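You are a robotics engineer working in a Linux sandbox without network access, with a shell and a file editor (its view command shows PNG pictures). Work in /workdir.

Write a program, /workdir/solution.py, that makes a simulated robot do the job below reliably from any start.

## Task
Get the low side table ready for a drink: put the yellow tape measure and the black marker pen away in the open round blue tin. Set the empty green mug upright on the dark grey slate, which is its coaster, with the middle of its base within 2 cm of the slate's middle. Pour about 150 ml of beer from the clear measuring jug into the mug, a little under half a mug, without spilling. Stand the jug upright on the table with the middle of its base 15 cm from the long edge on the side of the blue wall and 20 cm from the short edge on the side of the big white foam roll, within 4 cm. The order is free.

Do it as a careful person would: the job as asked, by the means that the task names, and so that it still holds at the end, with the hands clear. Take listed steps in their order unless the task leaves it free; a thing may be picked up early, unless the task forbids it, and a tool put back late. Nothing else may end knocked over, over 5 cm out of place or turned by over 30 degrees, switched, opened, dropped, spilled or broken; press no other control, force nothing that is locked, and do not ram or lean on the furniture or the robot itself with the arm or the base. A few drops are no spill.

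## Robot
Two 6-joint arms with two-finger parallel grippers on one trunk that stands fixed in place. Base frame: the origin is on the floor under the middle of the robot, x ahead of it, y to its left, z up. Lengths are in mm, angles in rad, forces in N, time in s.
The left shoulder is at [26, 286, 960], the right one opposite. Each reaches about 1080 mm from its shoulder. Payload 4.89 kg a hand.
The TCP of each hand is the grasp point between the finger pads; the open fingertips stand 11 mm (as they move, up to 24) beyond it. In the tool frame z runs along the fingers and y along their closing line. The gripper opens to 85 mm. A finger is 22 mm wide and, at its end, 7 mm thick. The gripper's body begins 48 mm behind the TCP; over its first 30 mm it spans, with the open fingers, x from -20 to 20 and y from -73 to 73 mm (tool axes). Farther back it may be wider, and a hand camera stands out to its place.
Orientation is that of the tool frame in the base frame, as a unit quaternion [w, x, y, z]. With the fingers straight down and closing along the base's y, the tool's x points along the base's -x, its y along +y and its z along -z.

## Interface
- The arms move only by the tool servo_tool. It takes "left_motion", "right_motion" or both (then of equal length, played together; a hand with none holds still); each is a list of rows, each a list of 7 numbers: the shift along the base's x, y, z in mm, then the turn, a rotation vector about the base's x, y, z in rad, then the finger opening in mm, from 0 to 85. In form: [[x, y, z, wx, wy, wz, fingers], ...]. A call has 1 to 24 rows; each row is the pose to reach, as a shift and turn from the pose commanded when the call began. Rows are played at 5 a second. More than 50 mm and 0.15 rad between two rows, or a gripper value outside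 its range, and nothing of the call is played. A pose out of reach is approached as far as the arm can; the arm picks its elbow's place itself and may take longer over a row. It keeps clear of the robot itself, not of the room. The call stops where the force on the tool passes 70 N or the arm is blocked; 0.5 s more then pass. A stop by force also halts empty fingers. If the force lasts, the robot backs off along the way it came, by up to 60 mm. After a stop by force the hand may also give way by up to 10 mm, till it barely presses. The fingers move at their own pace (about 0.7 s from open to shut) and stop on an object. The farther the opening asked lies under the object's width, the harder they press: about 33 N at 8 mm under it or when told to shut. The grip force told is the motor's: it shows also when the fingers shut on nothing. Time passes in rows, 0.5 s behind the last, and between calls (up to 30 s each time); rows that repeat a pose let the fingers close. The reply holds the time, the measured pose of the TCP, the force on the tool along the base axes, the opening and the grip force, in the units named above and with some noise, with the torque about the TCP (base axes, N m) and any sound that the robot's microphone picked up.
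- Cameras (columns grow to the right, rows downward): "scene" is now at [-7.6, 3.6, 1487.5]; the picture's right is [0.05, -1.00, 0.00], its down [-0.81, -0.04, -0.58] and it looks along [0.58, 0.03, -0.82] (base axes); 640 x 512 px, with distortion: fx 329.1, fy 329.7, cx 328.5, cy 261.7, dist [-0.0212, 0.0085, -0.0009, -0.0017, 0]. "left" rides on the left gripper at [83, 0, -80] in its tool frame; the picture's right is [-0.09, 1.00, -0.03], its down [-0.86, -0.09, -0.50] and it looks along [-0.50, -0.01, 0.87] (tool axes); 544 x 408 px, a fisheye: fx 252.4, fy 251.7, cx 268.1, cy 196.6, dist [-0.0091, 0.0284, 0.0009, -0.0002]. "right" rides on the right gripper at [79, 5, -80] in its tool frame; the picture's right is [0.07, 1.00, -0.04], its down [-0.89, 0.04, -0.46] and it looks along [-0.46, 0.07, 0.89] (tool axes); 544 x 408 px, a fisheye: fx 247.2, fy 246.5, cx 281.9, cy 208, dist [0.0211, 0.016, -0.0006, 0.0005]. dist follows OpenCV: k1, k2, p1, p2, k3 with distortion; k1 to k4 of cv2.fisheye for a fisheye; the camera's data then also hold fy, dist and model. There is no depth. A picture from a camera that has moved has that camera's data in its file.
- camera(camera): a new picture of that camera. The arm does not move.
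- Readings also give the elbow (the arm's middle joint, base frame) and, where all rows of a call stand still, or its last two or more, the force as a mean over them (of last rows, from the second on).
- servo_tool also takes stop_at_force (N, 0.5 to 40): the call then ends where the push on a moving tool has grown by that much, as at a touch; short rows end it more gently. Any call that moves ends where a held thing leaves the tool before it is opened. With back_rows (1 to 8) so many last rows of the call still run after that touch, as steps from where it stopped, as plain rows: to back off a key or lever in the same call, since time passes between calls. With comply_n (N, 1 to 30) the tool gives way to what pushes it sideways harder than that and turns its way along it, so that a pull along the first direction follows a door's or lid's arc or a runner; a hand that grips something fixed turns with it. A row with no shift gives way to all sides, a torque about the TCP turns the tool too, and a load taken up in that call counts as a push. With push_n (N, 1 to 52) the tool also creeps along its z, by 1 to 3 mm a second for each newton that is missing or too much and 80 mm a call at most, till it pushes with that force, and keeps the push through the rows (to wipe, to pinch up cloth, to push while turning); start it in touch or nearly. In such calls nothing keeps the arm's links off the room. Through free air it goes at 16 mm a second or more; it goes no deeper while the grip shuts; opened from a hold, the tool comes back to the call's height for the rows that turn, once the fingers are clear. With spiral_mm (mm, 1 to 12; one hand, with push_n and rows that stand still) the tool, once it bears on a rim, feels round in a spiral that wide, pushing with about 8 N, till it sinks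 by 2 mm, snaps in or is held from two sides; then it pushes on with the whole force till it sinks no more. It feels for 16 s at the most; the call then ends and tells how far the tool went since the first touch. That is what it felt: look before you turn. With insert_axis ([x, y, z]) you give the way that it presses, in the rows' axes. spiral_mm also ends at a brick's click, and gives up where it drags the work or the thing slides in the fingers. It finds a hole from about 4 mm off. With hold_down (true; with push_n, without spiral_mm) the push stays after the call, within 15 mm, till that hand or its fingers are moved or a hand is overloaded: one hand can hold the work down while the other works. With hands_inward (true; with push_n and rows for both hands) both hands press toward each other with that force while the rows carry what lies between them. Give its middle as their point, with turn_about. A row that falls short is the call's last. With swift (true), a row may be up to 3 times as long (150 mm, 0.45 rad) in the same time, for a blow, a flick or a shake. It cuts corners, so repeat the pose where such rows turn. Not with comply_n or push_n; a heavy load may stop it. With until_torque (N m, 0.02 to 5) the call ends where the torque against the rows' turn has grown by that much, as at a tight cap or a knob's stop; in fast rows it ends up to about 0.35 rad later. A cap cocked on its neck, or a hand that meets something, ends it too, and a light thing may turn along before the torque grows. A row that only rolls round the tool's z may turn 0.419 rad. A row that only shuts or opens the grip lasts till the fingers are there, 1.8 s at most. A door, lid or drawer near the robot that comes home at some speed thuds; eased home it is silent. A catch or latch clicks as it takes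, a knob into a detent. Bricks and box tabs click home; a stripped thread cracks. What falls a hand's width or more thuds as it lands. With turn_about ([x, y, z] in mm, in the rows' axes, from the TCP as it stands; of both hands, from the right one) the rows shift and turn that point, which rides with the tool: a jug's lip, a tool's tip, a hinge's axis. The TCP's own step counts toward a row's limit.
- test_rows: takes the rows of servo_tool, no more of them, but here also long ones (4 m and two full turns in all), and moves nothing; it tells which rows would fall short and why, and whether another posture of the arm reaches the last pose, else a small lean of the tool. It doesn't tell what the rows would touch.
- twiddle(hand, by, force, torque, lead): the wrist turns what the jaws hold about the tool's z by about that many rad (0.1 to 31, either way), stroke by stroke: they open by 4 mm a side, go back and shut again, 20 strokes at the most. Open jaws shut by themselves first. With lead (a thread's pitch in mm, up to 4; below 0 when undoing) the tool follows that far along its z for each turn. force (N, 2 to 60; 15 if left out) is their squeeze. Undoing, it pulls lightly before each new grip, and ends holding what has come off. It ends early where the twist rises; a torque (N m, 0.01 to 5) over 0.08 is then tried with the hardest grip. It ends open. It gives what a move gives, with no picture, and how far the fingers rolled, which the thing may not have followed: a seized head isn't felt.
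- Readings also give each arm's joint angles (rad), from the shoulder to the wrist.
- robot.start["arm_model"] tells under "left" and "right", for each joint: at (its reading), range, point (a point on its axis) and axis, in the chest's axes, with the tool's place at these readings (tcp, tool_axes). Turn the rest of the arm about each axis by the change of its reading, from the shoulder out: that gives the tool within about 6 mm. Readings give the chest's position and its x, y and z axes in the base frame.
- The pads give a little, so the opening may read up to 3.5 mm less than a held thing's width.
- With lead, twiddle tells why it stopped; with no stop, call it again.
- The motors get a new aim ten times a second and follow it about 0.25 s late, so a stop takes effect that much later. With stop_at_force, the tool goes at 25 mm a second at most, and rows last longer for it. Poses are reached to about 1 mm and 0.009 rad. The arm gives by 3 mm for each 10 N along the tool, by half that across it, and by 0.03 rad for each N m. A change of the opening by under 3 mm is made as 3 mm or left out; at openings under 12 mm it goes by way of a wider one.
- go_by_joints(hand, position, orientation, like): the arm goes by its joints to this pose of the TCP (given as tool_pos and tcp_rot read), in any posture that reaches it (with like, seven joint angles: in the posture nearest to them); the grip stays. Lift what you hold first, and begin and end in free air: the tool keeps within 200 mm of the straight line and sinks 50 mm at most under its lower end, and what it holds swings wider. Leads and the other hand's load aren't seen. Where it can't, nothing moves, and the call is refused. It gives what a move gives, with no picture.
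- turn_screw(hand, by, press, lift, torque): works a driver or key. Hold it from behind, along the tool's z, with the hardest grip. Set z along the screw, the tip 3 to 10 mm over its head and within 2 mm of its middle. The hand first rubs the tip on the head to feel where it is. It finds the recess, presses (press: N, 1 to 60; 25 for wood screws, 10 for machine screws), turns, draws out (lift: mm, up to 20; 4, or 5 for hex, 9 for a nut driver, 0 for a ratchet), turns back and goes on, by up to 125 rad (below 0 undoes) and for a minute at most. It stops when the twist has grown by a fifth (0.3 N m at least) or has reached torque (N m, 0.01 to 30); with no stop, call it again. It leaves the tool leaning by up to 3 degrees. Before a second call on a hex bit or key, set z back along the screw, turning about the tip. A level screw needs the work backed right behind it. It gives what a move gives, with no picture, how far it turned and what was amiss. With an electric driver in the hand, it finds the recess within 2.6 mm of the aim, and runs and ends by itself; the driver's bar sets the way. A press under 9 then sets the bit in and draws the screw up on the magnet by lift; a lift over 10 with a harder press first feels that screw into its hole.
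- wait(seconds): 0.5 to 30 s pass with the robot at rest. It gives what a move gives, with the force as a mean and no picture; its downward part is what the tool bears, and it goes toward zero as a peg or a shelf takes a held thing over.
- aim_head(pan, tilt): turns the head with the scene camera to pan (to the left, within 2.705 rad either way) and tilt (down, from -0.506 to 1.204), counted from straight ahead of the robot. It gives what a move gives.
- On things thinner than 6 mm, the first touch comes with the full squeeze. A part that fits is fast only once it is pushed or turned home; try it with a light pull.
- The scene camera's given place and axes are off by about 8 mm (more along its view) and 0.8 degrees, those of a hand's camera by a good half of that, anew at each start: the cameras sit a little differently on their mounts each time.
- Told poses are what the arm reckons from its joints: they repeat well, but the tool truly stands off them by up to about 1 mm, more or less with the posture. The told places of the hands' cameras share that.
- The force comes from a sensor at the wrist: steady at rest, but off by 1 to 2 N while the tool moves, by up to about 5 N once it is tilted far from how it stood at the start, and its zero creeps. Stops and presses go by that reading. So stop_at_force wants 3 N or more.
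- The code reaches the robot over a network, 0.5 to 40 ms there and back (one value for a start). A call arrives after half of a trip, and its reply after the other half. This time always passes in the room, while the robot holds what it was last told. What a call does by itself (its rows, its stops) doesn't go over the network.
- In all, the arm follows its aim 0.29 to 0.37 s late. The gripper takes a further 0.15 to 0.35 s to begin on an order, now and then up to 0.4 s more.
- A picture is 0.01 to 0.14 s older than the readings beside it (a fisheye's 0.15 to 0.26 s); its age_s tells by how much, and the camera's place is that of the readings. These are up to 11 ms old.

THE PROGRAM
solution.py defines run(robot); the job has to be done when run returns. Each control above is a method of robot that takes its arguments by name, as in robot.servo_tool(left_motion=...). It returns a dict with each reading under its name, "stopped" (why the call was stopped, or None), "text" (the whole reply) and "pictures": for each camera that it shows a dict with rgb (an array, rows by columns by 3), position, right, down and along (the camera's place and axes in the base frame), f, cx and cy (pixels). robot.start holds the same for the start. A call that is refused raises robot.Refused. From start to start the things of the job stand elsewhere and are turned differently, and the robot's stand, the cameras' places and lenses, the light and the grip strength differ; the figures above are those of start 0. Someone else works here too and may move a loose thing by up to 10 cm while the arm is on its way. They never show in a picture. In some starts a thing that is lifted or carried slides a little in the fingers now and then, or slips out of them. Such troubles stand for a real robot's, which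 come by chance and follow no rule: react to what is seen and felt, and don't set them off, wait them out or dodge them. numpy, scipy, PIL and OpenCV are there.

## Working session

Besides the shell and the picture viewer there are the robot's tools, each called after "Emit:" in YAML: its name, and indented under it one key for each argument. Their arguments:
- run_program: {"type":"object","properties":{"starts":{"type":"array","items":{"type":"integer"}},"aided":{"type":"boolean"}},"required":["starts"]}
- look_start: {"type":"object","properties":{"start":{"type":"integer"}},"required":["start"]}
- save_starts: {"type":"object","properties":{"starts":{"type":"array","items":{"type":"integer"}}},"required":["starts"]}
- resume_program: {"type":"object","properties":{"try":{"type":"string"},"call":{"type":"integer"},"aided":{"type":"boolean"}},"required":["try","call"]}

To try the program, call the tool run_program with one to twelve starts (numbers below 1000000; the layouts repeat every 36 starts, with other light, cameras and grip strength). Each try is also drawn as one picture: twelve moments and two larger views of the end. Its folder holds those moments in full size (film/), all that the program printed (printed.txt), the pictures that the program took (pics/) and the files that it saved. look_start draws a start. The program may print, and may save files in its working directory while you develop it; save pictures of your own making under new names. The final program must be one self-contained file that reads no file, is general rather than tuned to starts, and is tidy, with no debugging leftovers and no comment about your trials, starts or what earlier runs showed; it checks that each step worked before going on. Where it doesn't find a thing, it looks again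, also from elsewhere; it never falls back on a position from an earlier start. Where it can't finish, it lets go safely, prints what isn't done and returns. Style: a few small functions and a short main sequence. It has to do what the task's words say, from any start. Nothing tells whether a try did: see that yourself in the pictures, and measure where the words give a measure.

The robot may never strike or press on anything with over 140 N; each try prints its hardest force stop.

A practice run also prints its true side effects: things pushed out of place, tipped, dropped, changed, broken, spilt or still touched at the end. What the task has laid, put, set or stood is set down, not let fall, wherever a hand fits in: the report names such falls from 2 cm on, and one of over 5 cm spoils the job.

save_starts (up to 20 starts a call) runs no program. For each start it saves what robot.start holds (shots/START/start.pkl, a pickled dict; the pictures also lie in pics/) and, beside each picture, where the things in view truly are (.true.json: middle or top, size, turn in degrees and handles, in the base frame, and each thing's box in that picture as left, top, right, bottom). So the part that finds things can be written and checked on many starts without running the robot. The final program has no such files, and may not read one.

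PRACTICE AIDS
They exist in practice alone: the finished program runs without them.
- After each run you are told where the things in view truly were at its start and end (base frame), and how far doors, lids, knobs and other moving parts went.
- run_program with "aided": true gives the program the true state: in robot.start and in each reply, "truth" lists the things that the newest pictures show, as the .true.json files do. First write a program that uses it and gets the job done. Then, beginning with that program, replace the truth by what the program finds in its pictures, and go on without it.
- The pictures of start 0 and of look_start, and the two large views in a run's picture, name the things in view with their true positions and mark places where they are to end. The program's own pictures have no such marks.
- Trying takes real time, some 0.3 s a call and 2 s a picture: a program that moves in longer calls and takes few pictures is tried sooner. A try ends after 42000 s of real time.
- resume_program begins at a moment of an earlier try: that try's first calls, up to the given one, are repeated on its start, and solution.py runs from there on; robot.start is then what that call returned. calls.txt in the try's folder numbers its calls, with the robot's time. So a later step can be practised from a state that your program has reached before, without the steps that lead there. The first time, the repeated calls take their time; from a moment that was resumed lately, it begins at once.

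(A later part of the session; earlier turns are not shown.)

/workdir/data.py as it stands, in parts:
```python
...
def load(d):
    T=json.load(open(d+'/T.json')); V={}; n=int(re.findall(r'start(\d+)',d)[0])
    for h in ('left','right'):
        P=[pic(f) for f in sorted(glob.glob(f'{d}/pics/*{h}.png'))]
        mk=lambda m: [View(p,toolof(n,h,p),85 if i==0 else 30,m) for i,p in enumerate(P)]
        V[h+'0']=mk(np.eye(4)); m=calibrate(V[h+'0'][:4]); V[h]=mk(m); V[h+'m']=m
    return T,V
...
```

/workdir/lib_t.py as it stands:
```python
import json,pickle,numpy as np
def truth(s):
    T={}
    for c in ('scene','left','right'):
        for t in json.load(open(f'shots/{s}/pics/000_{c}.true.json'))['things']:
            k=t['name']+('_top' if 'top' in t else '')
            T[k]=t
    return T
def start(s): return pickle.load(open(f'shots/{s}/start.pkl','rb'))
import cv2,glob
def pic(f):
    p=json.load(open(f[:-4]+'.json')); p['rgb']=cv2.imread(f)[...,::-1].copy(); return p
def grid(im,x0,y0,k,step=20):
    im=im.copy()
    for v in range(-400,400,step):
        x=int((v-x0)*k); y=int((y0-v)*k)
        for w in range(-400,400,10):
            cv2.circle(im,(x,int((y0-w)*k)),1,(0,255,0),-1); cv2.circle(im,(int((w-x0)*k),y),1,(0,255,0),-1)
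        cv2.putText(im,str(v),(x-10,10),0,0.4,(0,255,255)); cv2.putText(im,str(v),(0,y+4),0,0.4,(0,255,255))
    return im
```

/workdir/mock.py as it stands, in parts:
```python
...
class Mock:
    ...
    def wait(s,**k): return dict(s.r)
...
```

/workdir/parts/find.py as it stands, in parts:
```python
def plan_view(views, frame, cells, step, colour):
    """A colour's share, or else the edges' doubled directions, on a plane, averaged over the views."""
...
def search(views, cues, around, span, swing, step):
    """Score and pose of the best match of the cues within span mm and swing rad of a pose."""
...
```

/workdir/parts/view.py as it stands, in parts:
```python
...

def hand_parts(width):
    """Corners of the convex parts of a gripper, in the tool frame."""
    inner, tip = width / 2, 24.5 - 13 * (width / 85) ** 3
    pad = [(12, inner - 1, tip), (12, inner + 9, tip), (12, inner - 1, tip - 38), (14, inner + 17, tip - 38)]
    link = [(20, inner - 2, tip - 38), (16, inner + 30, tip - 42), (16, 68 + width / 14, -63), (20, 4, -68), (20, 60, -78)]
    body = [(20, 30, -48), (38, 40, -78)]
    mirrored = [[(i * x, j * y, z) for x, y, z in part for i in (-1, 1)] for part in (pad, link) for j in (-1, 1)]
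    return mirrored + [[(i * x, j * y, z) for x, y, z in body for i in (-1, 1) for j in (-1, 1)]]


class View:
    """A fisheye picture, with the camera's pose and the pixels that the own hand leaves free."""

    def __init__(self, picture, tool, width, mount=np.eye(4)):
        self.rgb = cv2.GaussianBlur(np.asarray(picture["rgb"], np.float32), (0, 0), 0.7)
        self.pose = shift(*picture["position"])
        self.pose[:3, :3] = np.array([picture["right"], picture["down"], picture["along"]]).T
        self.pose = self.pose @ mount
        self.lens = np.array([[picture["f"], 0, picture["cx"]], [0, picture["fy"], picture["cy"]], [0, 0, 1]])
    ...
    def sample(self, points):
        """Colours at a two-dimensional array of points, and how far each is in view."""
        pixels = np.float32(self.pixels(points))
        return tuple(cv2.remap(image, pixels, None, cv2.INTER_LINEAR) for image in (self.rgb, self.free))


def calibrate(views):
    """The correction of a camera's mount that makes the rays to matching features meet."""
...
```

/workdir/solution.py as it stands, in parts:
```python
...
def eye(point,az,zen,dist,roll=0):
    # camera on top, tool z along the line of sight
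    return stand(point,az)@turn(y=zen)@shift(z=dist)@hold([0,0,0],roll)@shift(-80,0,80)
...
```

View /workdir/m.png

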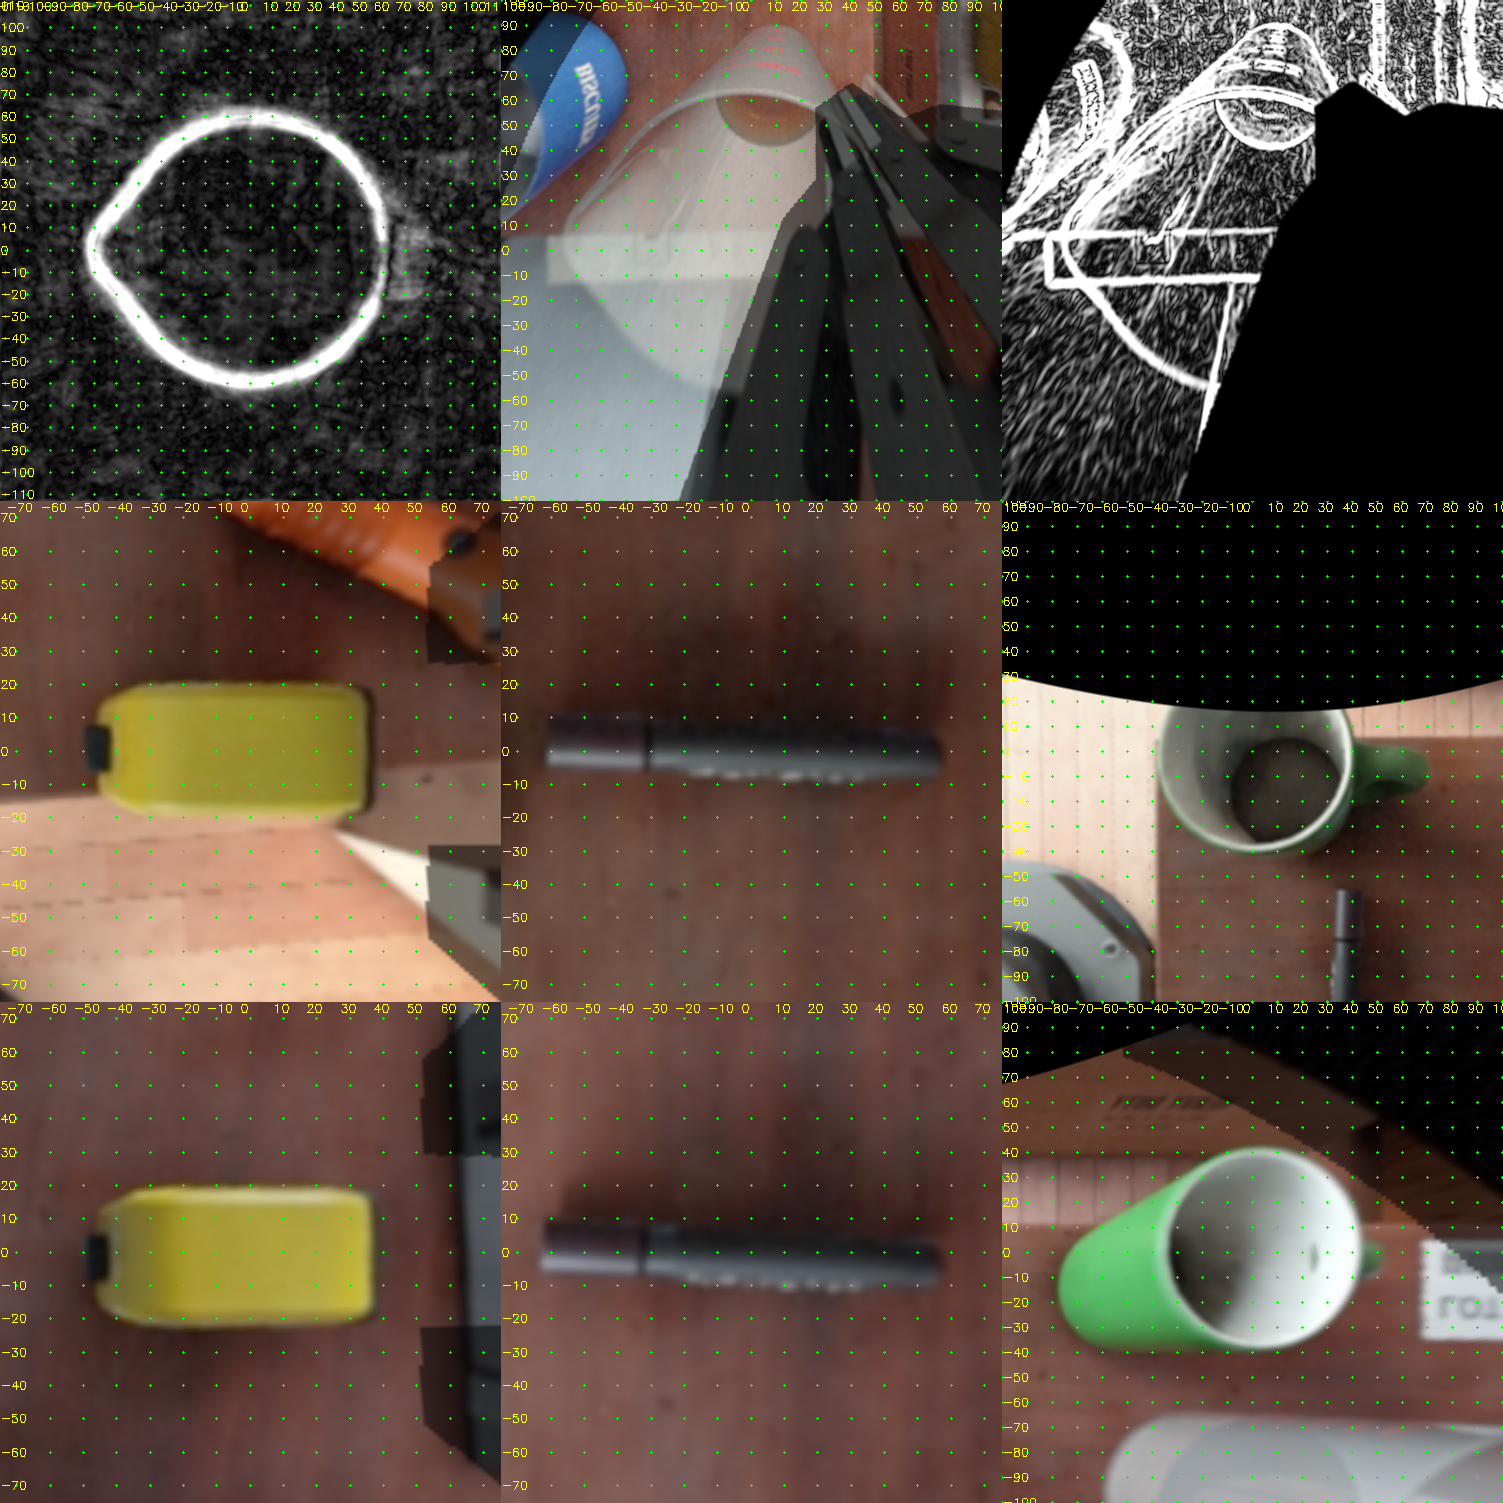

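```bash
cd /workdir && cat > parts/geo.py <<'E'
"""Readies the side table for a drink: mug onto its coaster, pen and tape into the tin, beer poured, jug stood aside.

Poses are 4 x 4 matrices in the base frame, lengths are in mm, and flat outlines are arrays of x + iy.
"""
from collections import namedtuple
from itertools import combinations, product

import cv2
import numpy as np
from scipy.optimize import brentq, least_squares
from scipy.spatial import KDTree
from scipy.spatial.transform import Rotation

inv, norm, rad = np.linalg.inv, np.linalg.norm, np.radians

SERVING = 150
JUG_PLACE = 150, 200


class Trouble(Exception):
    """A step did not work."""


# ---------------------------------------------------------------- geometry

def shift(x=0.0, y=0.0, z=0.0):
    pose = np.eye(4)
    pose[:3, 3] = x, y, z
    return pose


def turn(x=0.0, y=0.0, z=0.0):
    pose = np.eye(4)
    pose[:3, :3] = cv2.Rodrigues(np.array([x, y, z], float))[0]
    return pose


def rotvec(pose):
    return Rotation.from_matrix(pose[:3, :3]).as_rotvec()


def spot(pose):
    return pose[:3, 3]


def heading(pose):
    return np.arctan2(pose[1, 0], pose[0, 0])


def stand(point, yaw=0.0):
    return shift(*point) @ turn(z=yaw)


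def hold(point, yaw=0.0, lean=0.0):
    """Tool pose with the fingers down and closing across yaw; a lean tips them toward yaw."""
    return stand(point, yaw) @ turn(y=np.pi - lean)


def apply(pose, points):
    return np.asarray(points, float) @ pose[:3, :3].T + pose[:3, 3]


def apart(a, b):
    """Level distance between two poses."""
    return norm(spot(a)[:2] - spot(b)[:2])


def raised(pose, ground, height):
    """The pose, lifted to at least that height over the ground."""
    return shift(z=max(0, spot(ground)[2] + height - spot(pose)[2])) @ pose


def line(a, b, pace=1.0, long_way=False):
    """Eased poses from a to b, turning about the vertical the short or the long way round."""
    quat = Rotation.from_matrix((b @ inv(a))[:3, :3]).as_quat()
    twist = np.angle(complex(quat[3], quat[2]) ** 2)
    swing = rotvec(turn(z=-twist) @ b @ inv(a))
    twist -= long_way * np.copysign(2 * np.pi, twist)
    way = spot(b) - spot(a)
    count = int(max(norm(way) / 30, (abs(twist) + norm(swing)) / 0.088) / pace) + 1
    parts = (1 - np.cos(np.pi * np.arange(1, count + 1) / count)) / 2
    return [stand(spot(a) + t * way, t * twist) @ turn(*t * swing) @ shift(*-spot(a)) @ a for t in parts]


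def circle(radius):
    return radius * np.exp(2j * np.pi * np.arange(96) / 96)


def box(length, width):
    corners = np.array([1, -1, -1, 1, 1]) * length / 2 + np.array([1j, 1j, -1j, -1j, 1j]) * width / 2
    return np.concatenate([np.linspace(a, b, int(abs(b - a) / 2) + 1, endpoint=False) for a, b in zip(corners, corners[1:])])


def walls(*parts):
    """Points on upright walls, each given as outline, bottom and top."""
    return np.array([(p.real, p.imag, z) for outline, bottom, top in parts for p in outline[::2] for z in range(top, bottom - 1, -8)])
E
cat > parts/arm.py <<'E'


# ---------------------------------------------------------------- arms

class Chain:
    """The joints of one arm."""

    def __init__(self, start, hand):
        model, axes, chest = start["arm_model"][hand], np.array(start["chest axes"]), start["chest position"]
        self.used = np.ptp(model["range"], axis=1) > 0
        self.zero, self.range = np.array(model["at"])[self.used], np.array(model["range"])[self.used]
        self.points = np.array(model["point"])[self.used] @ axes + chest
        self.axes = np.array(model["axis"])[self.used] @ axes
        self.tool = shift(*np.array(model["tcp"]) @ axes + chest)
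        self.tool[:3, :3] = (np.array(model["tool_axes"]) @ axes).T

    def forward(self, angles):
        pose, points, axes = np.eye(4), [], []
        for point, axis, angle in zip(self.points, self.axes, angles - self.zero):
            points.append(apply(pose, point))
            axes.append(pose[:3, :3] @ axis)
            pose = pose @ shift(*point) @ turn(*axis * angle) @ shift(*-point)
        return pose @ self.tool, np.array(points), np.array(axes)

    def solve(self, goal, angles):
        """Joint angles near the given ones that reach goal and the joints' places, or None."""
        for _ in range(12):
            tool, points, axes = self.forward(angles)
            error = np.r_[(spot(goal) - spot(tool)) / 300, rotvec(goal @ inv(tool))]
            if norm(error) < 0.004:
                roomy = (np.abs(angles - self.range.mean(1)) < np.ptp(self.range, axis=1) / 2 - 0.06).all()
                return (angles, points) if roomy and angles[2] > 0.3 and abs(np.sin(angles[4])) > 0.35 else None
            jacobian = np.r_[np.cross(axes, spot(tool) - points).T / 300, axes.T]
            angles = angles + jacobian.T @ np.linalg.solve(jacobian @ jacobian.T + 1e-3 * np.eye(6), error)
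        return None


class Arm:
    """One arm with its gripper and its camera."""

    def __init__(self, robot, hand):
        self.robot, self.hand, self.side = robot, hand, 1 if hand == "left" else -1
        self.chain = Chain(robot.start, hand)
        self.base, self.rest = shift(*self.chain.points[0]), hold([320, 400 * self.side, 960], -0.5 * self.side)
        self.opening, self.mount = 85, np.eye(4)
        self.table = self.load = self.grip = None
        self.read(robot.start)

    def read(self, reply):
        self.pose = shift(*reply[self.hand + "_tool_pos"])
        self.pose[:3, :3] = Rotation.from_quat(np.roll(reply[self.hand + "_tcp_rot"], -1)).as_matrix()
        self.width = reply[self.hand + "_gripper_width"]
        self.angles = np.array(reply[self.hand + "_joint angles"])[self.chain.used]
        return reply

    def keeps_clear(self, joints):
        """Low joints have to stay over the table or close beside it, since furniture stands around it."""
        if self.table is None:
            return True
        x, y, z = apply(inv(self.table), joints[3:]).T
        return ((z > 560) | (x < -400) | ((np.abs(y) < 490) & (x < 290))).all()

    def follow(self, poses, angles):
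        for pose in poses:
            solved = self.chain.solve(pose, angles)
            if solved is None or not self.keeps_clear(solved[1]):
                return None
            angles = solved[0]
        return angles

    def route(self, stops, grip=np.eye(4), pace=3.0, after=None):
        """Tool poses that lead what is held at grip through the stops, and the last joint angles, or None."""
        poses, angles = ([after[0][-1]], after[1]) if after else ([self.pose], self.angles)
        for stop in stops:
            for long_way in (False, True):
                leg = [pose @ grip for pose in line(poses[-1] @ inv(grip), stop, pace, long_way)]
                reached = self.follow(leg, angles)
                if reached is not None:
                    break
            else:
                return None
            poses, angles = poses + leg, reached
        return poses[1:], angles

    def play(self, poses, **options):
        """Plays tool poses; returns why they were stopped, which is trouble unless an option asks for it."""
        stopped = None
        while len(poses) and not stopped:
            rows = [[*spot(pose) - spot(self.pose), *rotvec(pose @ inv(self.pose)), self.opening] for pose in poses[:24]]
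            motion = {self.hand + "_motion": np.array(rows).tolist()}
            poses, stopped = poses[24:], self.read(self.robot.servo_tool(**motion, **options))["stopped"]
        if self.load and self.width < self.load.shape.width / 4:
            lost, self.load = self.load, None
            raise Trouble("the %s has left the fingers" % lost.name)
        if stopped and not options:
            raise Trouble(stopped)
        return stopped

    def move(self, *stops, pace=1.0, **options):
        route = self.route(stops, pace=pace)
        if route is None:
            raise Trouble("the %s arm cannot get there" % self.hand)
        return self.play(route[0], **options)

    def overhead(self, pose):
        """Stops that take the empty hand over everything on the table to a pose."""
        return [pose] if self.table is None else [raised(self.pose, self.table, 215), raised(pose, self.table, 215), pose]

    def fingers(self, opening):
        self.opening = opening
        self.play([self.pose] * 4)

    def shoot(self):
        self.robot.wait(seconds=0.5)
        return self.read(self.robot.camera(camera=self.hand))["pictures"][self.hand], self.pose, self.width

    def look(self):
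        return View(*self.shoot(), self.mount)
E
python3 - <<'E'
s=open('/workdir/parts/view.py').read()
i=s.index('def hand_parts'); j=s.index('class View')
hp=s[i:j]; s=s[:i]+s[j:]
open('/workdir/parts/view.py','w').write(s)
open('/workdir/parts/geo.py','a').write('\n\n'+hp+'''def hand_points(width):
    """Points all over a gripper and its camera, in the tool frame."""
    parts = hand_parts(width) + [list(product((40, 108), (-28, 28), (-70, -110)))]
    return np.concatenate([np.linspace(a, b, 4) for part in parts for a, b in combinations(part, 2)])
''')
open('/workdir/parts/find.py','a').write('''

def best(matches):
    return max(matches, key=lambda match: match[0])


def refine(views, cues, pose, nudges, step):
    """Like a short search, but also off the plane: follows the nudges as long as the match gets better."""
    def nearby(around):
        return search(views, cues, around, 3 * step, 0.05, step)

    score, pose = nearby(pose)
    for _ in range(12):
        better, nudged = best(nearby(pose @ way) for nudge in nudges for way in (nudge, inv(nudge)))
        if better <= score:
            break
        score, pose = better, nudged
    return score, pose
''')
E
cat > parts/shapes.py <<'E'


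# ---------------------------------------------------------------- the things

def wood(r, g, b):
    return np.minimum(2.5 * np.log(r / g), 3 - g / 50)


def dark(r, g, b):
    return 2 - np.log(r) / 2.7


def grey(r, g, b):
    return np.minimum(1.2 - 2.5 * np.log(np.maximum(r, b) / g), 3 - g / 50)


def yellow(r, g, b):
    return np.minimum(3 * np.log(np.minimum(r, g) / b) - 1.3, 3 - 10 * np.abs(np.log(r / g) - 0.15))


def green(r, g, b):
    return 5 * np.log(g / np.maximum(r, b)) - 0.5


def blue(r, g, b):
    return 3 * np.log(b / np.maximum(r, g)) - 0.6


def middle_grips(height):
    return [hold([0, 0, height + 6 * abs(lean)], yaw, lean) for lean in (0, -0.3, 0.3) for yaw in (0, np.pi)]


def rim_grips(radius, height, slope, places, ways=(90, -90)):
    return [turn(z=rad(place)) @ shift(radius, 0, height) @ turn(y=slope) @ hold([0, 0, 0], rad(way), lean)
            for lean in (0, -0.25, 0.25, -0.5, 0.5) for place in places for way in ways]


def bore(height):
    """The jug's inner radius."""
    return 47.3 + 0.075 * height


# A cue is a height, an outline, the colour along it (or EDGE) and a weight. A match has to score at least `least`,
# and turns beyond `swing` repeat the shape. `width` is what the fingers hold, `opening` how far they open for it.
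Shape = namedtuple("Shape", "cues least swing walls grips width opening", defaults=((), 0, 0))
EDGE = None
TABLE_TOP, SLATE_TOP, TIN_FLOOR = (562, 730), (170, 120, 9), 3.5
JUG_RIM = -circle(59.3 + 12.5 * np.exp(-(np.angle(circle(1)) / 0.3) ** 2))
JUG_LIP = shift(-71, 0, 145)

SLATE = Shape([(9, box(170, 120), EDGE, 1), (9, box(150, 100), grey, 0.5)],
              0.55, np.pi / 2, walls((box(170, 120), 0, 0)))
TIN = Shape([(85, circle(97), EDGE, 1), (45, circle(92), blue, 0.3), (45, circle(30), blue, -0.3)],
            0.45, 0, walls((circle(97), 0, 85)))
PEN = Shape([(8, box(120, 16), EDGE, 1), (8, box(110, 8), grey, 0.3), (8, box(110, 8), dark, 2), (8, box(140, 34), dark, -2)],
            0.8, np.pi / 2, walls((box(120, 16), 0, 16)), middle_grips(25.5), 15, 40)
TAPE = Shape([(10, box(50, 30), yellow, 0.4), (38, box(70, 32), yellow, 0.4), (64, box(44, 30), yellow, 0.4), (55, box(78, 38), EDGE, 0.5)],
             0.8, np.pi / 2, walls((box(80, 38), 0, 74)), middle_grips(60), 38, 58)
TAPE_FLAT = Shape([(8, box(58, 54), yellow, 0.6), (30, box(58, 54), yellow, 0.6), (30, box(78, 74), EDGE, 0.5)],
                  0.8, np.pi / 2, walls((box(80, 74), 0, 38)), middle_grips(22), 74, 85)
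MUG = Shape([(95, circle(37.5), EDGE, 1), (35, circle(32), green, 0.3), (76, box(18, 6) + 54, green, 0.4),
             (76, box(18, 50) + 56, green, -0.4), (76, box(34, 13) + 57, EDGE, 0.4)],
            0.7, np.pi, walls((circle(39), 0, 95), (box(38, 12) + 58, 15, 85)),
            rim_grips(37, 88, 0, (180, 135, -135, 90, -90, 45, -45)), 5, 34)
JUG = Shape([(145, JUG_RIM, EDGE, 1), (138, box(34, 21) + 78, EDGE, 0.2), (1, circle(49), EDGE, 0.3)],
            0.5, np.pi, walls((circle(52), 0, 56), (circle(57), 60, 120), (JUG_RIM, 125, 145), (box(40, 20) + 82, 30, 140)),
            rim_grips(58, 138, 0.075, (-32, 32, -65, 65, -100, 100, -130, 130)), 4, 36)
POURING_GRIPS = rim_grips(58, 138, 0.075, [-32], [90])


class Thing:
    """A thing of the job, with one shape for each face that it may rest on."""

    def __init__(self, name, *shapes):
        self.name, self.shapes, self.shape, self.pose = name, shapes, shapes[0], None


class Room:
    """The arms, and all that they have found out."""

    def __init__(self, robot):
        self.arms = self.left, self.right = Arm(robot, "left"), Arm(robot, "right")
        self.things = self.slate, self.tin, self.mug, self.jug, self.pen, self.tape = (
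            Thing("slate", SLATE), Thing("tin", TIN), Thing("mug", MUG), Thing("jug", JUG),
            Thing("marker pen", PEN), Thing("tape measure", TAPE, TAPE_FLAT))
        self.table = self.clutter = self.beer_to_keep = None
        self.surveys = 0
E
cat > parts/look.py <<'E'


# ---------------------------------------------------------------- looking

def make_way(room, working=None):
    for arm in room.arms:
        if arm is not working and apart(arm.pose, arm.rest) > 10:
            arm.move(*arm.overhead(arm.rest))


def find_table(views):
    cues = [(0, box(*TABLE_TOP), EDGE, 1)]
    score, table = best(search(views, cues, shift(750, 0, height), 300, 0.3, 6) for height in range(360, 540, 20))
    for step in (3, 1.5):
        score, table = refine(views, cues, table, [shift(z=step)], step)
    if score < 0.3:
        raise Trouble("the table is not to be seen")
    return table


def find_clutter(views, room):
    """Points on the other things: where no view shows bare wood."""
    y, x = (np.argwhere(plan_view(views, room.table @ shift(z=30), 44, 8, wood)[..., 0] < 0.08).T - 44) * 8
    feet = np.c_[x, y, 0 * x][(np.abs(x) < TABLE_TOP[0] / 2 - 30) & (np.abs(y) < TABLE_TOP[1] / 2 - 30)]
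    feet = apply(room.table, feet)
    for thing in room.things:
        if thing.pose is not None:
            feet = feet[norm(feet - spot(thing.pose), axis=1) > norm(thing.shape.walls[:, :2], axis=1).max() + 25]
    return np.concatenate([feet + [0, 0, z] for z in range(0, 90, 12)])


def grounded(room, thing, pose):
    """The pose at the height of what bears the thing there."""
    height = 0
    if thing.shape.grips and room.tin.pose is not None and apart(pose, room.tin.pose) < 90:
        height = TIN_FLOOR
    elif thing.shape.grips and room.slate.pose is not None and (np.abs(spot(inv(room.slate.pose) @ pose)) < np.divide(SLATE_TOP, 2))[:2].all():
        height = SLATE_TOP[2]
    return stand([*spot(pose)[:2], spot(room.table)[2] + height], heading(pose))


def locate(views, room, thing, around, span):
    """Sets the thing's pose to the best match within span, or to None."""
    matches = []
    for shape in thing.shapes:
        _, pose = search(views, shape.cues, around, span, shape.swing, 3)
        matches.append((*search(views, shape.cues, grounded(room, thing, pose), 8, shape.swing, 1), shape))
    score, pose, thing.shape = best(matches)
    thing.pose = pose if score > thing.shape.least else None
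    return score


def survey(room):
    """Both hands look over the table from several sides, each time from other places."""
    views, aside = [], shift(*np.array([-40, -90, 30]) * np.sin(2 * room.surveys))
    room.surveys += 1
    for arm in room.arms:
        make_way(room, arm)
        arm.opening, side = 85, arm.side
        shots = []
        for pose in (hold([520, 200 * side, 880], -0.3 * side), hold([620, 180 * side, 760], 1.1 * side, -0.5),
                     hold([780, 100 * side, 850]), hold([700, -40 * side, 780], -1.2 * side, -0.1)):
            if arm.route(arm.overhead(aside @ pose)):
                arm.move(*arm.overhead(aside @ pose))
                shots.append(arm.shoot())
        arm.mount = calibrate([View(*shot) for shot in shots])
        views += [View(*shot, arm.mount) for shot in shots]
    room.table = room.left.table = room.right.table = find_table(views)
    for thing in room.things:
        locate(views, room, thing, room.table, 370)
    room.clutter = find_clutter(views, room)


def close_views(room, thing):
    """Three pictures of a thing from above, side by side."""
    arm = min(room.arms, key=lambda arm: apart(arm.base, thing.pose) + 0.4 * apart(arm.pose, thing.pose))
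    top = spot(thing.pose) + [0, 0, max(thing.shape.walls[:, 2].max(), 30)]
    make_way(room, arm)
    for lean, yaw in product((0, 0.25, 0.5), (0, 0.6, -0.6, 1.2, -1.2)):
        stops = [hold(top, yaw, lean) @ shift(-35, y, -220) for y in (120 * arm.side, 0, -120 * arm.side)]
        if arm.route(arm.overhead(stops[0]) + stops):
            views = []
            for stop in stops:
                arm.opening = 85
                arm.move(*arm.overhead(stop))
                views.append(arm.look())
            return views
    raise Trouble("no hand can look at the %s" % thing.name)


def inspect(room, *things):
    """Finds things from close by; one that is not near its last place is sought all over the table."""
    for thing in things:
        for seek in (thing.pose is None, True):
            if seek:
                survey(room)
            if thing.pose is not None:
                locate(close_views(room, thing), room, thing, thing.pose, 130)
            if thing.pose is not None:
                break
    for thing in things:
        if thing.pose is None:
            raise Trouble("the %s is not to be seen" % thing.name)


def confirm(view, thing):
    """Makes sure that a thing is still where it was found."""
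    here, _ = search([view], thing.shape.cues, thing.pose, 4, min(thing.shape.swing, 0.1), 2)
    anywhere, _ = search([view], thing.shape.cues, thing.pose, 120, thing.shape.swing, 2)
    if here < max(0.85 * anywhere, 0.4 * thing.shape.least):
        raise Trouble("the %s has been moved" % thing.name)
E
cat > parts/handle.py <<'E'


# ---------------------------------------------------------------- handling

def obstacles(room, moved):
    others = [apply(thing.pose, thing.shape.walls) for thing in room.things if thing is not moved and thing.pose is not None]
    return KDTree(np.concatenate(others + [room.clutter]))


def is_clear(tree, poses, points, gap):
    return all(np.isinf(tree.query(apply(pose, points), distance_upper_bound=gap)[0]).all() for pose in poses)


def plan_carry(room, arm, thing, grip, held, goals, gap, beyond=()):
    """The first goal that suits a thing held at the end of a route, and the lowest clear way to it, or None."""
    tree, start = obstacles(room, thing), held[0][-1] @ inv(grip)
    points = np.r_[apply(inv(grip), thing.shape.walls), hand_points(thing.shape.width + 12)]
    for goal in goals:
        ends = [goal] + [goal @ pose for pose in beyond]
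        if not is_clear(tree, [end @ grip for end in ends], points, gap) or not arm.route([end @ grip for end in ends], after=held):
            continue
        for height, corner in product((32, 115, 175), (None, start, goal, free_places(room, thing)[0])):
            first, last = raised(start, room.table, height), raised(goal, room.table, height)
            turning = [] if corner is None else [shift(*spot(raised(corner, room.table, height)) - spot(end)) @ end for end in (first, last)]
            lift = arm.route([first], grip, 0.4, held)
            way = lift and arm.route(turning + [last], grip, 0.6, lift)
            if way and is_clear(tree, way[0], points, 15) and arm.route(ends, grip, after=way):
                return goal, lift[0], way[0]
    return None


def plan_grip(room, thing, goals, arms, grips, beyond=()):
    """The arm and the grip with the most room that can take a thing to one of the goals, or None."""
    tree, hand = obstacles(room, thing), hand_points(thing.shape.opening)
    for gap, arm, grip in product(GAPS, arms, grips):
        held = is_clear(tree, [thing.pose @ grip], hand, gap) and arm.route(arm.overhead(thing.pose @ grip))
        if held and plan_carry(room, arm, thing, grip, held, goals, gap, beyond):
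            return arm, grip
    return None


def pick(room, thing, arm, grip):
    pose = thing.pose @ grip
    make_way(room, arm)
    arm.opening = 85
    arm.move(*arm.overhead(raised(shift(z=70) @ pose, room.table, 130)))
    confirm(arm.look(), thing)
    arm.fingers(thing.shape.opening)
    arm.move(pose, pace=0.4, stop_at_force=6)
    if norm(spot(arm.pose) - spot(pose)) > 7:
        raise Trouble("the fingers met something over the %s" % thing.name)
    arm.fingers(0)
    if not thing.shape.width / 3 < arm.width < thing.shape.width + 8:
        arm.fingers(thing.shape.opening)
        raise Trouble("the fingers missed the %s" % thing.name)
    arm.load, arm.grip = thing, inv(thing.pose) @ arm.pose


def carry(room, arm, goals, beyond=()):
    for gap in GAPS:
        plan = plan_carry(room, arm, arm.load, arm.grip, ([arm.pose], arm.angles), goals, gap - 1, beyond)
        if plan:
            goal, lift, way = plan
            arm.play(lift)
            arm.play(way)
            return goal
    raise Trouble("there is no way to carry the %s" % arm.load.name)


def set_down(room, arm, goal):
    thing = arm.load
    borne = arm.move(shift(z=-12) @ goal @ arm.grip, pace=0.3, stop_at_force=4)
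    if not borne or spot(arm.pose @ inv(arm.grip))[2] > spot(goal)[2] + 25:
        raise Trouble("the %s did not come down at its place" % thing.name)
    thing.pose, arm.load = goal, None
    arm.fingers(min(thing.shape.width + 16, 85))
    arm.move(shift(z=45) @ arm.pose, pace=0.4)
    arm.move(raised(arm.pose, room.table, 215))


def transfer(room, thing, goals, support=None):
    """Picks a thing up and sets it down at the first of the goals that suits."""
    arms = sorted(room.arms, key=lambda arm: max(apart(arm.base, thing.pose), apart(arm.base, goals[0])))
    plan = plan_grip(room, thing, goals, arms, thing.shape.grips)
    if plan is None:
        raise Trouble("no hand can take the %s there" % thing.name)
    arm, grip = plan
    pick(room, thing, arm, grip)
    goal = carry(room, arm, goals)
    if support:
        confirm(arm.look(), support)
    set_down(room, arm, goal)


def turns(place, yaw, most=6):
    """Upright poses at a place, turned more and more from yaw."""
    return [stand(spot(place), yaw + i * np.pi / 6) for i in sorted(range(-most, most + 1), key=abs)]


def free_places(room, thing):
    places = [room.table @ shift(x, y) for y in (-200, -120, -270, 0, 120) for x in (-60, -150, 30)]
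    return [pose for place in places for pose in turns(place, heading(thing.pose))]


def let_go(room):
    """Sets down whatever is still held, and lifts the hands."""
    for arm in room.arms:
        if arm.load:
            set_down(room, arm, carry(room, arm, [arm.load.pose] + free_places(room, arm.load)))
        if room.table is not None:
            arm.move(raised(arm.pose, room.table, 215), pace=0.5)
E
cat > parts/pour.py <<'E'


# ---------------------------------------------------------------- pouring

def tipped(tilt):
    """The jug's pose at a tilt in degrees, seen from the mug's base with x toward the jug."""
    tilts = 0, 20, 35, 50, 60
    lip = np.interp(tilt, tilts, (70, 36, 18, 15, 15)), 0, 95 + np.interp(tilt, tilts, (74, 57, 38, 27, 24))
    return shift(*lip) @ turn(y=-rad(tilt)) @ inv(JUG_LIP)


def tilt_that_keeps(volume):
    """The tilt in degrees at which so many ml stay in the jug."""
    heights = np.arange(3.5, 145)
    radii = bore(heights)

    def kept(tilt):
        shore = np.clip(((145 - heights) * np.cos(rad(tilt)) + STREAM_DEPTH) / np.sin(rad(tilt)) - 71, -radii, radii) / radii
        return (radii ** 2 * (np.arccos(-shore) + shore * np.sqrt(1 - shore ** 2))).sum() / 1000

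    return brentq(lambda tilt: kept(tilt) - max(volume, 5), 1, 110)


def beer_in_jug(view, jug):
    """The ml in the upright jug, by the beer's edge on the far wall."""
    heights = np.arange(8, 120, 0.25)
    camera = spot(inv(jug) @ view.pose)
    wall = np.outer(bore(heights), -np.exp(1j * (np.arctan2(camera[1], camera[0]) + np.linspace(-1, 1, 60))))
    points = apply(jug, np.dstack([wall.real, wall.imag, heights[:, None] + 0 * wall.real]))
    points[..., 2] = spot(jug)[2] + heights[:, None]
    rgb, free = view.sample(points)
    rise = np.gradient(cv2.GaussianBlur(np.log(rgb[..., 2] + 4), (0, 0), 2), heights, axis=0)
    edge = (np.tanh(10 * rise) * free).mean(1)
    if edge.max() < 0.2:
        raise Trouble("the beer's level is not to be seen")
    level = heights[edge.argmax()]
    return np.pi * bore(level / 2) ** 2 * (level - 3) / 1000


def study_jug(arm):
    """Sees how the jug sits in the fingers; returns the picture and the ml in the jug."""
    arm.robot.wait(seconds=1)
    view, rim = arm.look(), shift(z=145)
    jug = arm.pose @ inv(arm.grip)
    for step in (2, 1):
        nudges = [shift(z=step), rim @ turn(x=0.01 * step) @ inv(rim), rim @ turn(y=0.01 * step) @ inv(rim)]
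        score, jug = refine([view], JUG.cues, jug, nudges, step)
    if score < 0.3:
        raise Trouble("the jug has slid in the fingers")
    arm.grip = inv(jug) @ arm.pose
    return view, beer_in_jug(view, jug)


def pouring_places(room):
    """Poses of the upright jug beside the mug, its spout toward it."""
    return [stand(spot(room.mug.pose), heading(room.table) + rad(side)) @ tipped(0) for side in (-15, -30, 0, -45, -60, -75, -90, 15)]


def tip(arm, mug, first, last):
    """Tips the jug steadily from the first tilt to the last, and quickly back so that it does not dribble."""
    ease = (1 - np.cos(np.linspace(0, np.pi, 16)[1:])) / 2
    for tilts in (first * ease, np.linspace(first, last, int(np.clip((last - first) / 0.8, 2, 22))).tolist() + [last] * 2,
                  last * (1 - np.sin(np.linspace(0, np.pi / 2, int(last / 4.5) + 2)[1:]))):
        arm.play([mug @ tipped(tilt) @ arm.grip for tilt in tilts])


def fetch_jug(room, tipping):
    """Takes the jug in a grip fit for pouring, after moving it nearer if need be."""
    for retry in (False, True):
        if retry:
            transfer(room, room.jug, free_places(room, room.jug))
        inspect(room, room.jug)
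        plan = plan_grip(room, room.jug, pouring_places(room), [room.right], POURING_GRIPS, tipping)
        if plan:
            return pick(room, room.jug, *plan)
    raise Trouble("the jug cannot be taken to the mug")
E
cat > parts/job.py <<'E'


# ---------------------------------------------------------------- the job

def jug_places(room):
    place = room.table @ shift(TABLE_TOP[0] / 2 - JUG_PLACE[0], JUG_PLACE[1] - TABLE_TOP[1] / 2)
    return [pose for nearer in (0, -10) for pose in turns(place @ shift(nearer, nearer / 2), heading(room.jug.pose))]


def bring(room, thing, support, goals, within):
    """Moves a thing until it is seen close enough to the middle of its support, or else to the first goal."""
    for _ in range(3):
        inspect(room, *filter(None, (support, thing)))
        if apart(thing.pose, support.pose if support else goals()[0]) < within:
            return
        transfer(room, thing, goals(), support)
    raise Trouble("the %s does not stay at its place" % thing.name)


def put_in_tin(room, thing, offset):
    def goals():
        return [pose @ shift(0, y, TIN_FLOOR) for pose in turns(room.tin.pose, heading(thing.pose)) for y in (offset, -offset)]

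    bring(room, thing, room.tin, goals, 80)


def put_pen_away(room):
    put_in_tin(room, room.pen, 16)


def put_tape_away(room):
    put_in_tin(room, room.tape, 32)


def set_mug_on_slate(room):
    bring(room, room.mug, room.slate, lambda: turns(room.slate.pose @ shift(z=SLATE_TOP[2]), heading(room.table) + np.pi, 3), 11)


def pour_beer(room):
    arm, tipping = room.right, [inv(tipped(0)) @ tipped(tilt) for tilt in (20, 35, 50, 65, 85)]
    set_mug_on_slate(room)
    fetch_jug(room, tipping)
    mug = carry(room, arm, pouring_places(room), tipping) @ inv(tipped(0))
    tilt = None
    for _ in range(6):
        view, beer = study_jug(arm)
        if room.beer_to_keep is None:
            room.beer_to_keep = beer - SERVING
        if beer < room.beer_to_keep + 15:
            return set_down(room, arm, carry(room, arm, jug_places(room) + free_places(room, room.jug)))
        confirm(view, room.mug)
        level = tilt_that_keeps(beer)
        begin = level if tilt is None else tilt
        tilt = begin + tilt_that_keeps(room.beer_to_keep) - level
        tip(arm, mug, begin - 6, tilt)
    raise Trouble("too little beer has come out")


def stand_jug_aside(room):
    bring(room, room.jug, None, lambda: jug_places(room), 22)


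def attempt(room, step):
    """Tries a step a few times, letting go safely after each mishap; returns whether it is done."""
    for action in (step, let_go) * 4:
        try:
            action(room)
        except (Trouble, room.left.robot.Refused) as trouble:
            print("%s: %s" % (action.__name__, trouble))
        else:
            if action is step:
                return True
    return False


def run(robot):
    room = Room(robot)
    steps = [set_mug_on_slate, put_pen_away, put_tape_away, pour_beer, stand_jug_aside]
    rechecks = [put_pen_away, put_tape_away, set_mug_on_slate, make_way]
    done = {step.__name__: attempt(room, step) for step in steps + rechecks}
    for name in done:
        print("done:" if done[name] else "NOT DONE:", name.replace("_", " "))
E
sed -i 's/^JUG_PLACE = 150, 200/JUG_PLACE = 150, 200\nGAPS = 20, 12, 6\nSTREAM_DEPTH = 6/' parts/geo.py
cat > build.sh <<'E'
#!/bin/bash
cd /workdir; cat parts/{geo,view,find,arm,shapes,look,handle,pour,job}.py "$@" > solution.py
E
chmod +x build.sh; ./build.sh; wc solution.py
cat > mk.py <<'E'
# planner test: truth instead of pictures
import sys,time,numpy as np
from mock import Mock
from lib_t import *
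M={}; exec(''.join(open(f'parts/{f}.py').read() for f in 'geo view find arm shapes look handle pour job'.split()),M); globals().update({k:v for k,v in M.items() if k[0]!='_'})
def tp(T,n,z):
    t=T[n]; return stand([*t.get('centre',t.get('top'))[:2],z],rad(t['yaw']+90*(n=='marker pen')))@shift(x={'mug':-19,'measuring jug':-16.5}.get(n,0))
for n in map(int,sys.argv[1:]):
    T=truth(n); z=T['low side table_top']['top'][2]; log=[]
    def survey(room):
        for a in room.arms: a.move(a.rest)
        room.table=room.left.table=room.right.table=tp(T,'low side table_top',z)@shift(-2,5)
        for t,k in zip(room.things,('slate','biscuit tin','mug','measuring jug','marker pen','tape measure')): t.pose=tp(T,k,z)
        room.clutter=apply(tp(T,'plastic strip coil',z),walls((circle(58),0,84)))
    def inspect(room,*things):
        if room.table is None: survey(room)
        for t in things: M['close_views'](room,t)
    beer=[380]
    def tip_(arm,mug,a,b): beer[0]-=150; log.append('h%d'%round(np.degrees(heading(inv(arm.table)@mug)))); tip(arm,mug,a,b)
    def pick_(room,t,arm,g): log.append('%s:%s%d'%(t.name[:3],arm.hand[0],round(np.degrees(np.arccos(-g[2,2]))))); pick(room,t,arm,g)
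    M.update(inspect=inspect,confirm=lambda *a:0,study_jug=lambda a:(0,beer[0]),tip=tip_,pick=pick_,print=lambda *a: a[0]=='done:' or log.append('\n   '+' '.join(a)))
    M['Arm'].look=lambda s:0
    class Mk(Mock):
        def servo_tool(s,**k):
            r=Mock.servo_tool(s,**k); w={'mug':5,'jug':4,'mar':15,'tap':38}[([l for l in log if l[3:4]==':']or['mug'])[-1][:3]]
            r['left_gripper_width']=r['right_gripper_width']=w; s.rows+=len([v for kk,v in k.items() if 'motion' in kk][0]); return r
    m=Mk(n,M); m.rows=0; t=time.time(); M['run'](m); print(n,'%.0fs cpu, sim %.0fs'%(time.time()-t,m.rows/5+m.calls/2),*log,flush=True)
E
(python3 mk.py $(seq 0 17) > a.txt 2>&1 & python3 mk.py $(seq 18 35) > b.txt 2>&1; wait); cat a.txt b.txt | cut -c1-200 | uniq | head -90
```

```text
  819  4553 35941 solution.py
0 22s cpu, sim 1673s mug:r0 
   set_mug_on_slate: the mug did not come down at its place 
   let_go: the mug did not come down at its place mug:r0 
   set_mug_on_slate: the mug did not come down at its place 
   let_go: the mug did not come down at its place mug:r0 
   set_mug_on_slate: the mug did not come down at its place 
   let_go: the mug did not come down at its place mug:r0 
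   set_mug_on_slate: the mug did not come down at its place 
   let_go: the mug did not come down at its place mar:l0 
   put_pen_away: the marker pen did not come down at its place 
   let_go: the marker pen did not come down at its place mar:l0 
   put_pen_away: the marker pen did not come down at its place 
   let_go: the marker pen did not come down at its place mar:l0 
   put_pen_away: the marker pen did not come down at its place 
   let_go: the marker pen did not come down at its place mar:l0 
   put_pen_away: the marker pen did not come down at its place 
   let_go: the marker pen did not come down at its place tap:l0 
   put_tape_away: the tape measure did not come down at its place 
   let_go: the tape measure did not come down at its place tap:l0 
   put_tape_away: the tape measure did not come down at its place 
   let_go: the tape measure did not come down at its place tap:l0 
   put_tape_away: the tape measure did not come down at its place 
   let_go: the tape measure did not come down at its place tap:l0 
   put_tape_away: the tape measure did not come down at its place 
   let_go: the tape measure did not come down at its place mug:r0 
   pour_beer: the mug did not come down at its place 
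   let_go: the tape measure has left the fingers mug:r0 
   pour_beer: the mug did not come down at its place 
   let_go: the mug did not come down at its place mug:r0 
   pour_beer: the mug did not come down at its place 
   let_go: the mug did not come down at its place mug:r0 
   pour_beer: the mug did not come down at its place 
   let_go: the mug did not come down at its place jug:r4 
   stand_jug_aside: the jug did not come down at its place 
   let_go: the jug did not come down at its place jug:r4 
   stand_jug_aside: the jug did not come down at its place 
   let_go: the jug did not come down at its place jug:r4 
   stand_jug_aside: the jug did not come down at its place 
   let_go: the jug did not come down at its place jug:r4 
   stand_jug_aside: the jug did not come down at its place 
   let_go: the jug did not come down at its place mar:l0 
   put_pen_away: the marker pen did not come down at its place 
   let_go: the marker pen did not come down at its place mar:l0 
   put_pen_away: the marker pen did not come down at its place 
   let_go: the marker pen did not come down at its place mar:l0 
   put_pen_away: the marker pen did not come down at its place 
   let_go: the marker pen did not come down at its place mar:l0 
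   put_pen_away: the marker pen did not come down at its place 
   let_go: the marker pen did not come down at its place tap:l0 
   put_tape_away: the tape measure did not come down at its place 
   let_go: the tape measure did not come down at its place tap:l0 
   put_tape_away: the tape measure did not come down at its place 
   let_go: the tape measure did not come down at its place tap:l0 
   put_tape_away: the tape measure did not come down at its place 
   let_go: the tape measure did not come down at its place tap:l0 
   put_tape_away: the tape measure did not come down at its place 
   let_go: the tape measure did not come down at its place mug:r0 
   set_mug_on_slate: the mug did not come down at its place 
   let_go: the tape measure has left the fingers mug:r0 
   set_mug_on_slate: the mug did not come down at its place 
   let_go: the mug did not come down at its place mug:r0 
   set_mug_on_slate: the mug did not come down at its place 
   let_go: the mug did not come down at its place mug:r0 
   set_mug_on_slate: the mug did not come down at its place 
   let_go: the mug did not come down at its place 
   NOT DONE: set mug on slate 
   NOT DONE: put pen away 
   NOT DONE: put tape away 
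   NOT DONE: pour beer 
   NOT DONE: stand jug aside
1 22s cpu, sim 1759s mug:r0 
   set_mug_on_slate: the mug did not come down at its place 
   let_go: the mug did not come down at its place mug:r0 
   set_mug_on_slate: the mug did not come down at its place 
   let_go: the mug did not come down at its place mug:r0 
   set_mug_on_slate: the mug did not come down at its place 
   let_go: the mug did not come down at its place mug:r0 
   set_mug_on_slate: the mug did not come down at its place 
   let_go: the mug did not come down at its place mar:l0 
   put_pen_away: the marker pen did not come down at its place 
   let_go: the marker pen did not come down at its place mar:l0 
   put_pen_away: the marker pen did not come down at its place 
   let_go: the marker pen did not come down at its place mar:l0 
   put_pen_away: the marker pen did not come down at its place 
   let_go: the marker pen did not come down at its place mar:l0 
   put_pen_away: the marker pen did not come down at its place 
   let_go: the marker pen did not come down at its place tap:l0 
   put_tape_away: the tape measure did not come down at its place 
   let_go: the tape measure did not come down at its place tap:l0 
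   put_tape_away: the tape measure did not come down at its place 
```

```bash
cd /workdir && python3 - <<'E'
s=open('parts/job.py').read()
i=s.index('    for action in (step, let_go)'); j=s.index('    return False')
s=s[:i]+'''    for _ in range(4):
        try:
            let_go(room)
            step(room)
            return True
        except (Trouble, room.left.robot.Refused) as trouble:
            print("%s: %s" % (step.__name__, trouble))
'''+s[j:]
open('parts/job.py','w').write(s)
s=open('mk.py').read()
s=s.replace("; return r\n","; r['stopped']='touch' if k.get('stop_at_force')==4 else None; return r\n")
open('mk.py','w').write(s)
E
(python3 mk.py $(seq 0 17) > a.txt 2>&1 & python3 mk.py $(seq 18 35) > b.txt 2>&1; wait); cat a.txt b.txt | cut -c1-200 | uniq | head -60
```

```text
0 4s cpu, sim 324s mug:r0 mar:l0 tap:l17 jug:r4 h-15
1 3s cpu, sim 314s mug:r0 mar:l0 tap:l0 jug:r4 h-60
2 12s cpu, sim 531s mug:r0 mar:l0 
   put_pen_away: the left arm cannot get there mar:l0 
   put_pen_away: the left arm cannot get there tap:l0 jug:r4 h-30 
   put_pen_away: no hand can take the marker pen there 
   NOT DONE: put pen away
3 5s cpu, sim 442s mug:r0 
   put_pen_away: the right arm cannot get there 
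   put_pen_away: the right arm cannot get there tap:l0 jug:r4 
   pour_beer: the right arm cannot get there jug:r4 
   put_pen_away: no hand can take the marker pen there 
   put_pen_away: the right arm cannot get there 
   NOT DONE: put pen away 
   NOT DONE: pour beer
4 3s cpu, sim 304s mug:r0 mar:l0 tap:l0 jug:r4 h-15
5 3s cpu, sim 296s mug:r0 mar:l0 tap:l0 jug:r4 h-30
6 4s cpu, sim 328s mug:r0 mar:l0 tap:l0 jug:r4 h-15
7 4s cpu, sim 330s mug:r0 mar:l0 tap:l0 jug:r4 h-15
8 6s cpu, sim 304s mug:r0 mar:l0 tap:l17 
   pour_beer: no hand can look at the jug 
   stand_jug_aside: no hand can look at the jug 
   NOT DONE: pour beer 
   NOT DONE: stand jug aside
9 3s cpu, sim 315s mug:r0 mar:l0 tap:l0 jug:r4 h-15
10 5s cpu, sim 398s mug:r0 mar:l0 tap:l0 jug:r15 
   pour_beer: the right arm cannot get there jug:r15 
   pour_beer: the right arm cannot get there jug:l4 
   NOT DONE: pour beer
11 4s cpu, sim 303s mug:r0 mar:l0 tap:l0 jug:r4 h-15
Traceback (most recent call last):
  File "/workdir/mk.py", line 27, in <module>
    m=Mk(n,M); m.rows=0; t=time.time(); M['run'](m); print(n,'%.0fs cpu, sim %.0fs'%(time.time()-t,m.rows/5+m.calls/2),*log,flush=True)
                                        ~~~~~~~~^^^
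  File "<string>", line 816, in run
  File "<string>", line 805, in attempt
  File "<string>", line 773, in set_mug_on_slate
  File "<string>", line 750, in bring
  File "/workdir/mk.py", line 16, in inspect
    if room.table is None: survey(room)
                           ~~~~~~^^^^^^
  File "/workdir/mk.py", line 13, in survey
    for t,k in zip(room.things,('slate','biscuit tin','mug','measuring jug','marker pen','tape measure')): t.pose=tp(T,k,z)
                                                                                                                  ~~^^^^^^^
  File "/workdir/mk.py", line 7, in tp
    t=T[n]; return stand([*t.get('centre',t.get('top'))[:2],z],rad(t['yaw']+90*(n=='marker pen')))@shift(x={'mug':-19,'measuring jug':-16.5}.get(n,0))
      ~^^^
KeyError: 'slate'
18 7s cpu, sim 690s mug:r0 mar:l0 tap:l17 jug:r4 jug:r4 h-15 
   pour_beer: the right arm cannot get there jug:r4 
   stand_jug_aside: the right arm cannot get there jug:r4 
   stand_jug_aside: the right arm cannot get there 
   NOT DONE: pour beer 
   NOT DONE: stand jug aside
Traceback (most recent call last):
  File "/workdir/mk.py", line 27, in <module>
    m=Mk(n,M); m.rows=0; t=time.time(); M['run'](m); print(n,'%.0fs cpu, sim %.0fs'%(time.time()-t,m.rows/5+m.calls/2),*log,flush=True)
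                                        ~~~~~~~~^^^
  File "<string>", line 816, in run
  File "<string>", line 805, in attempt
```

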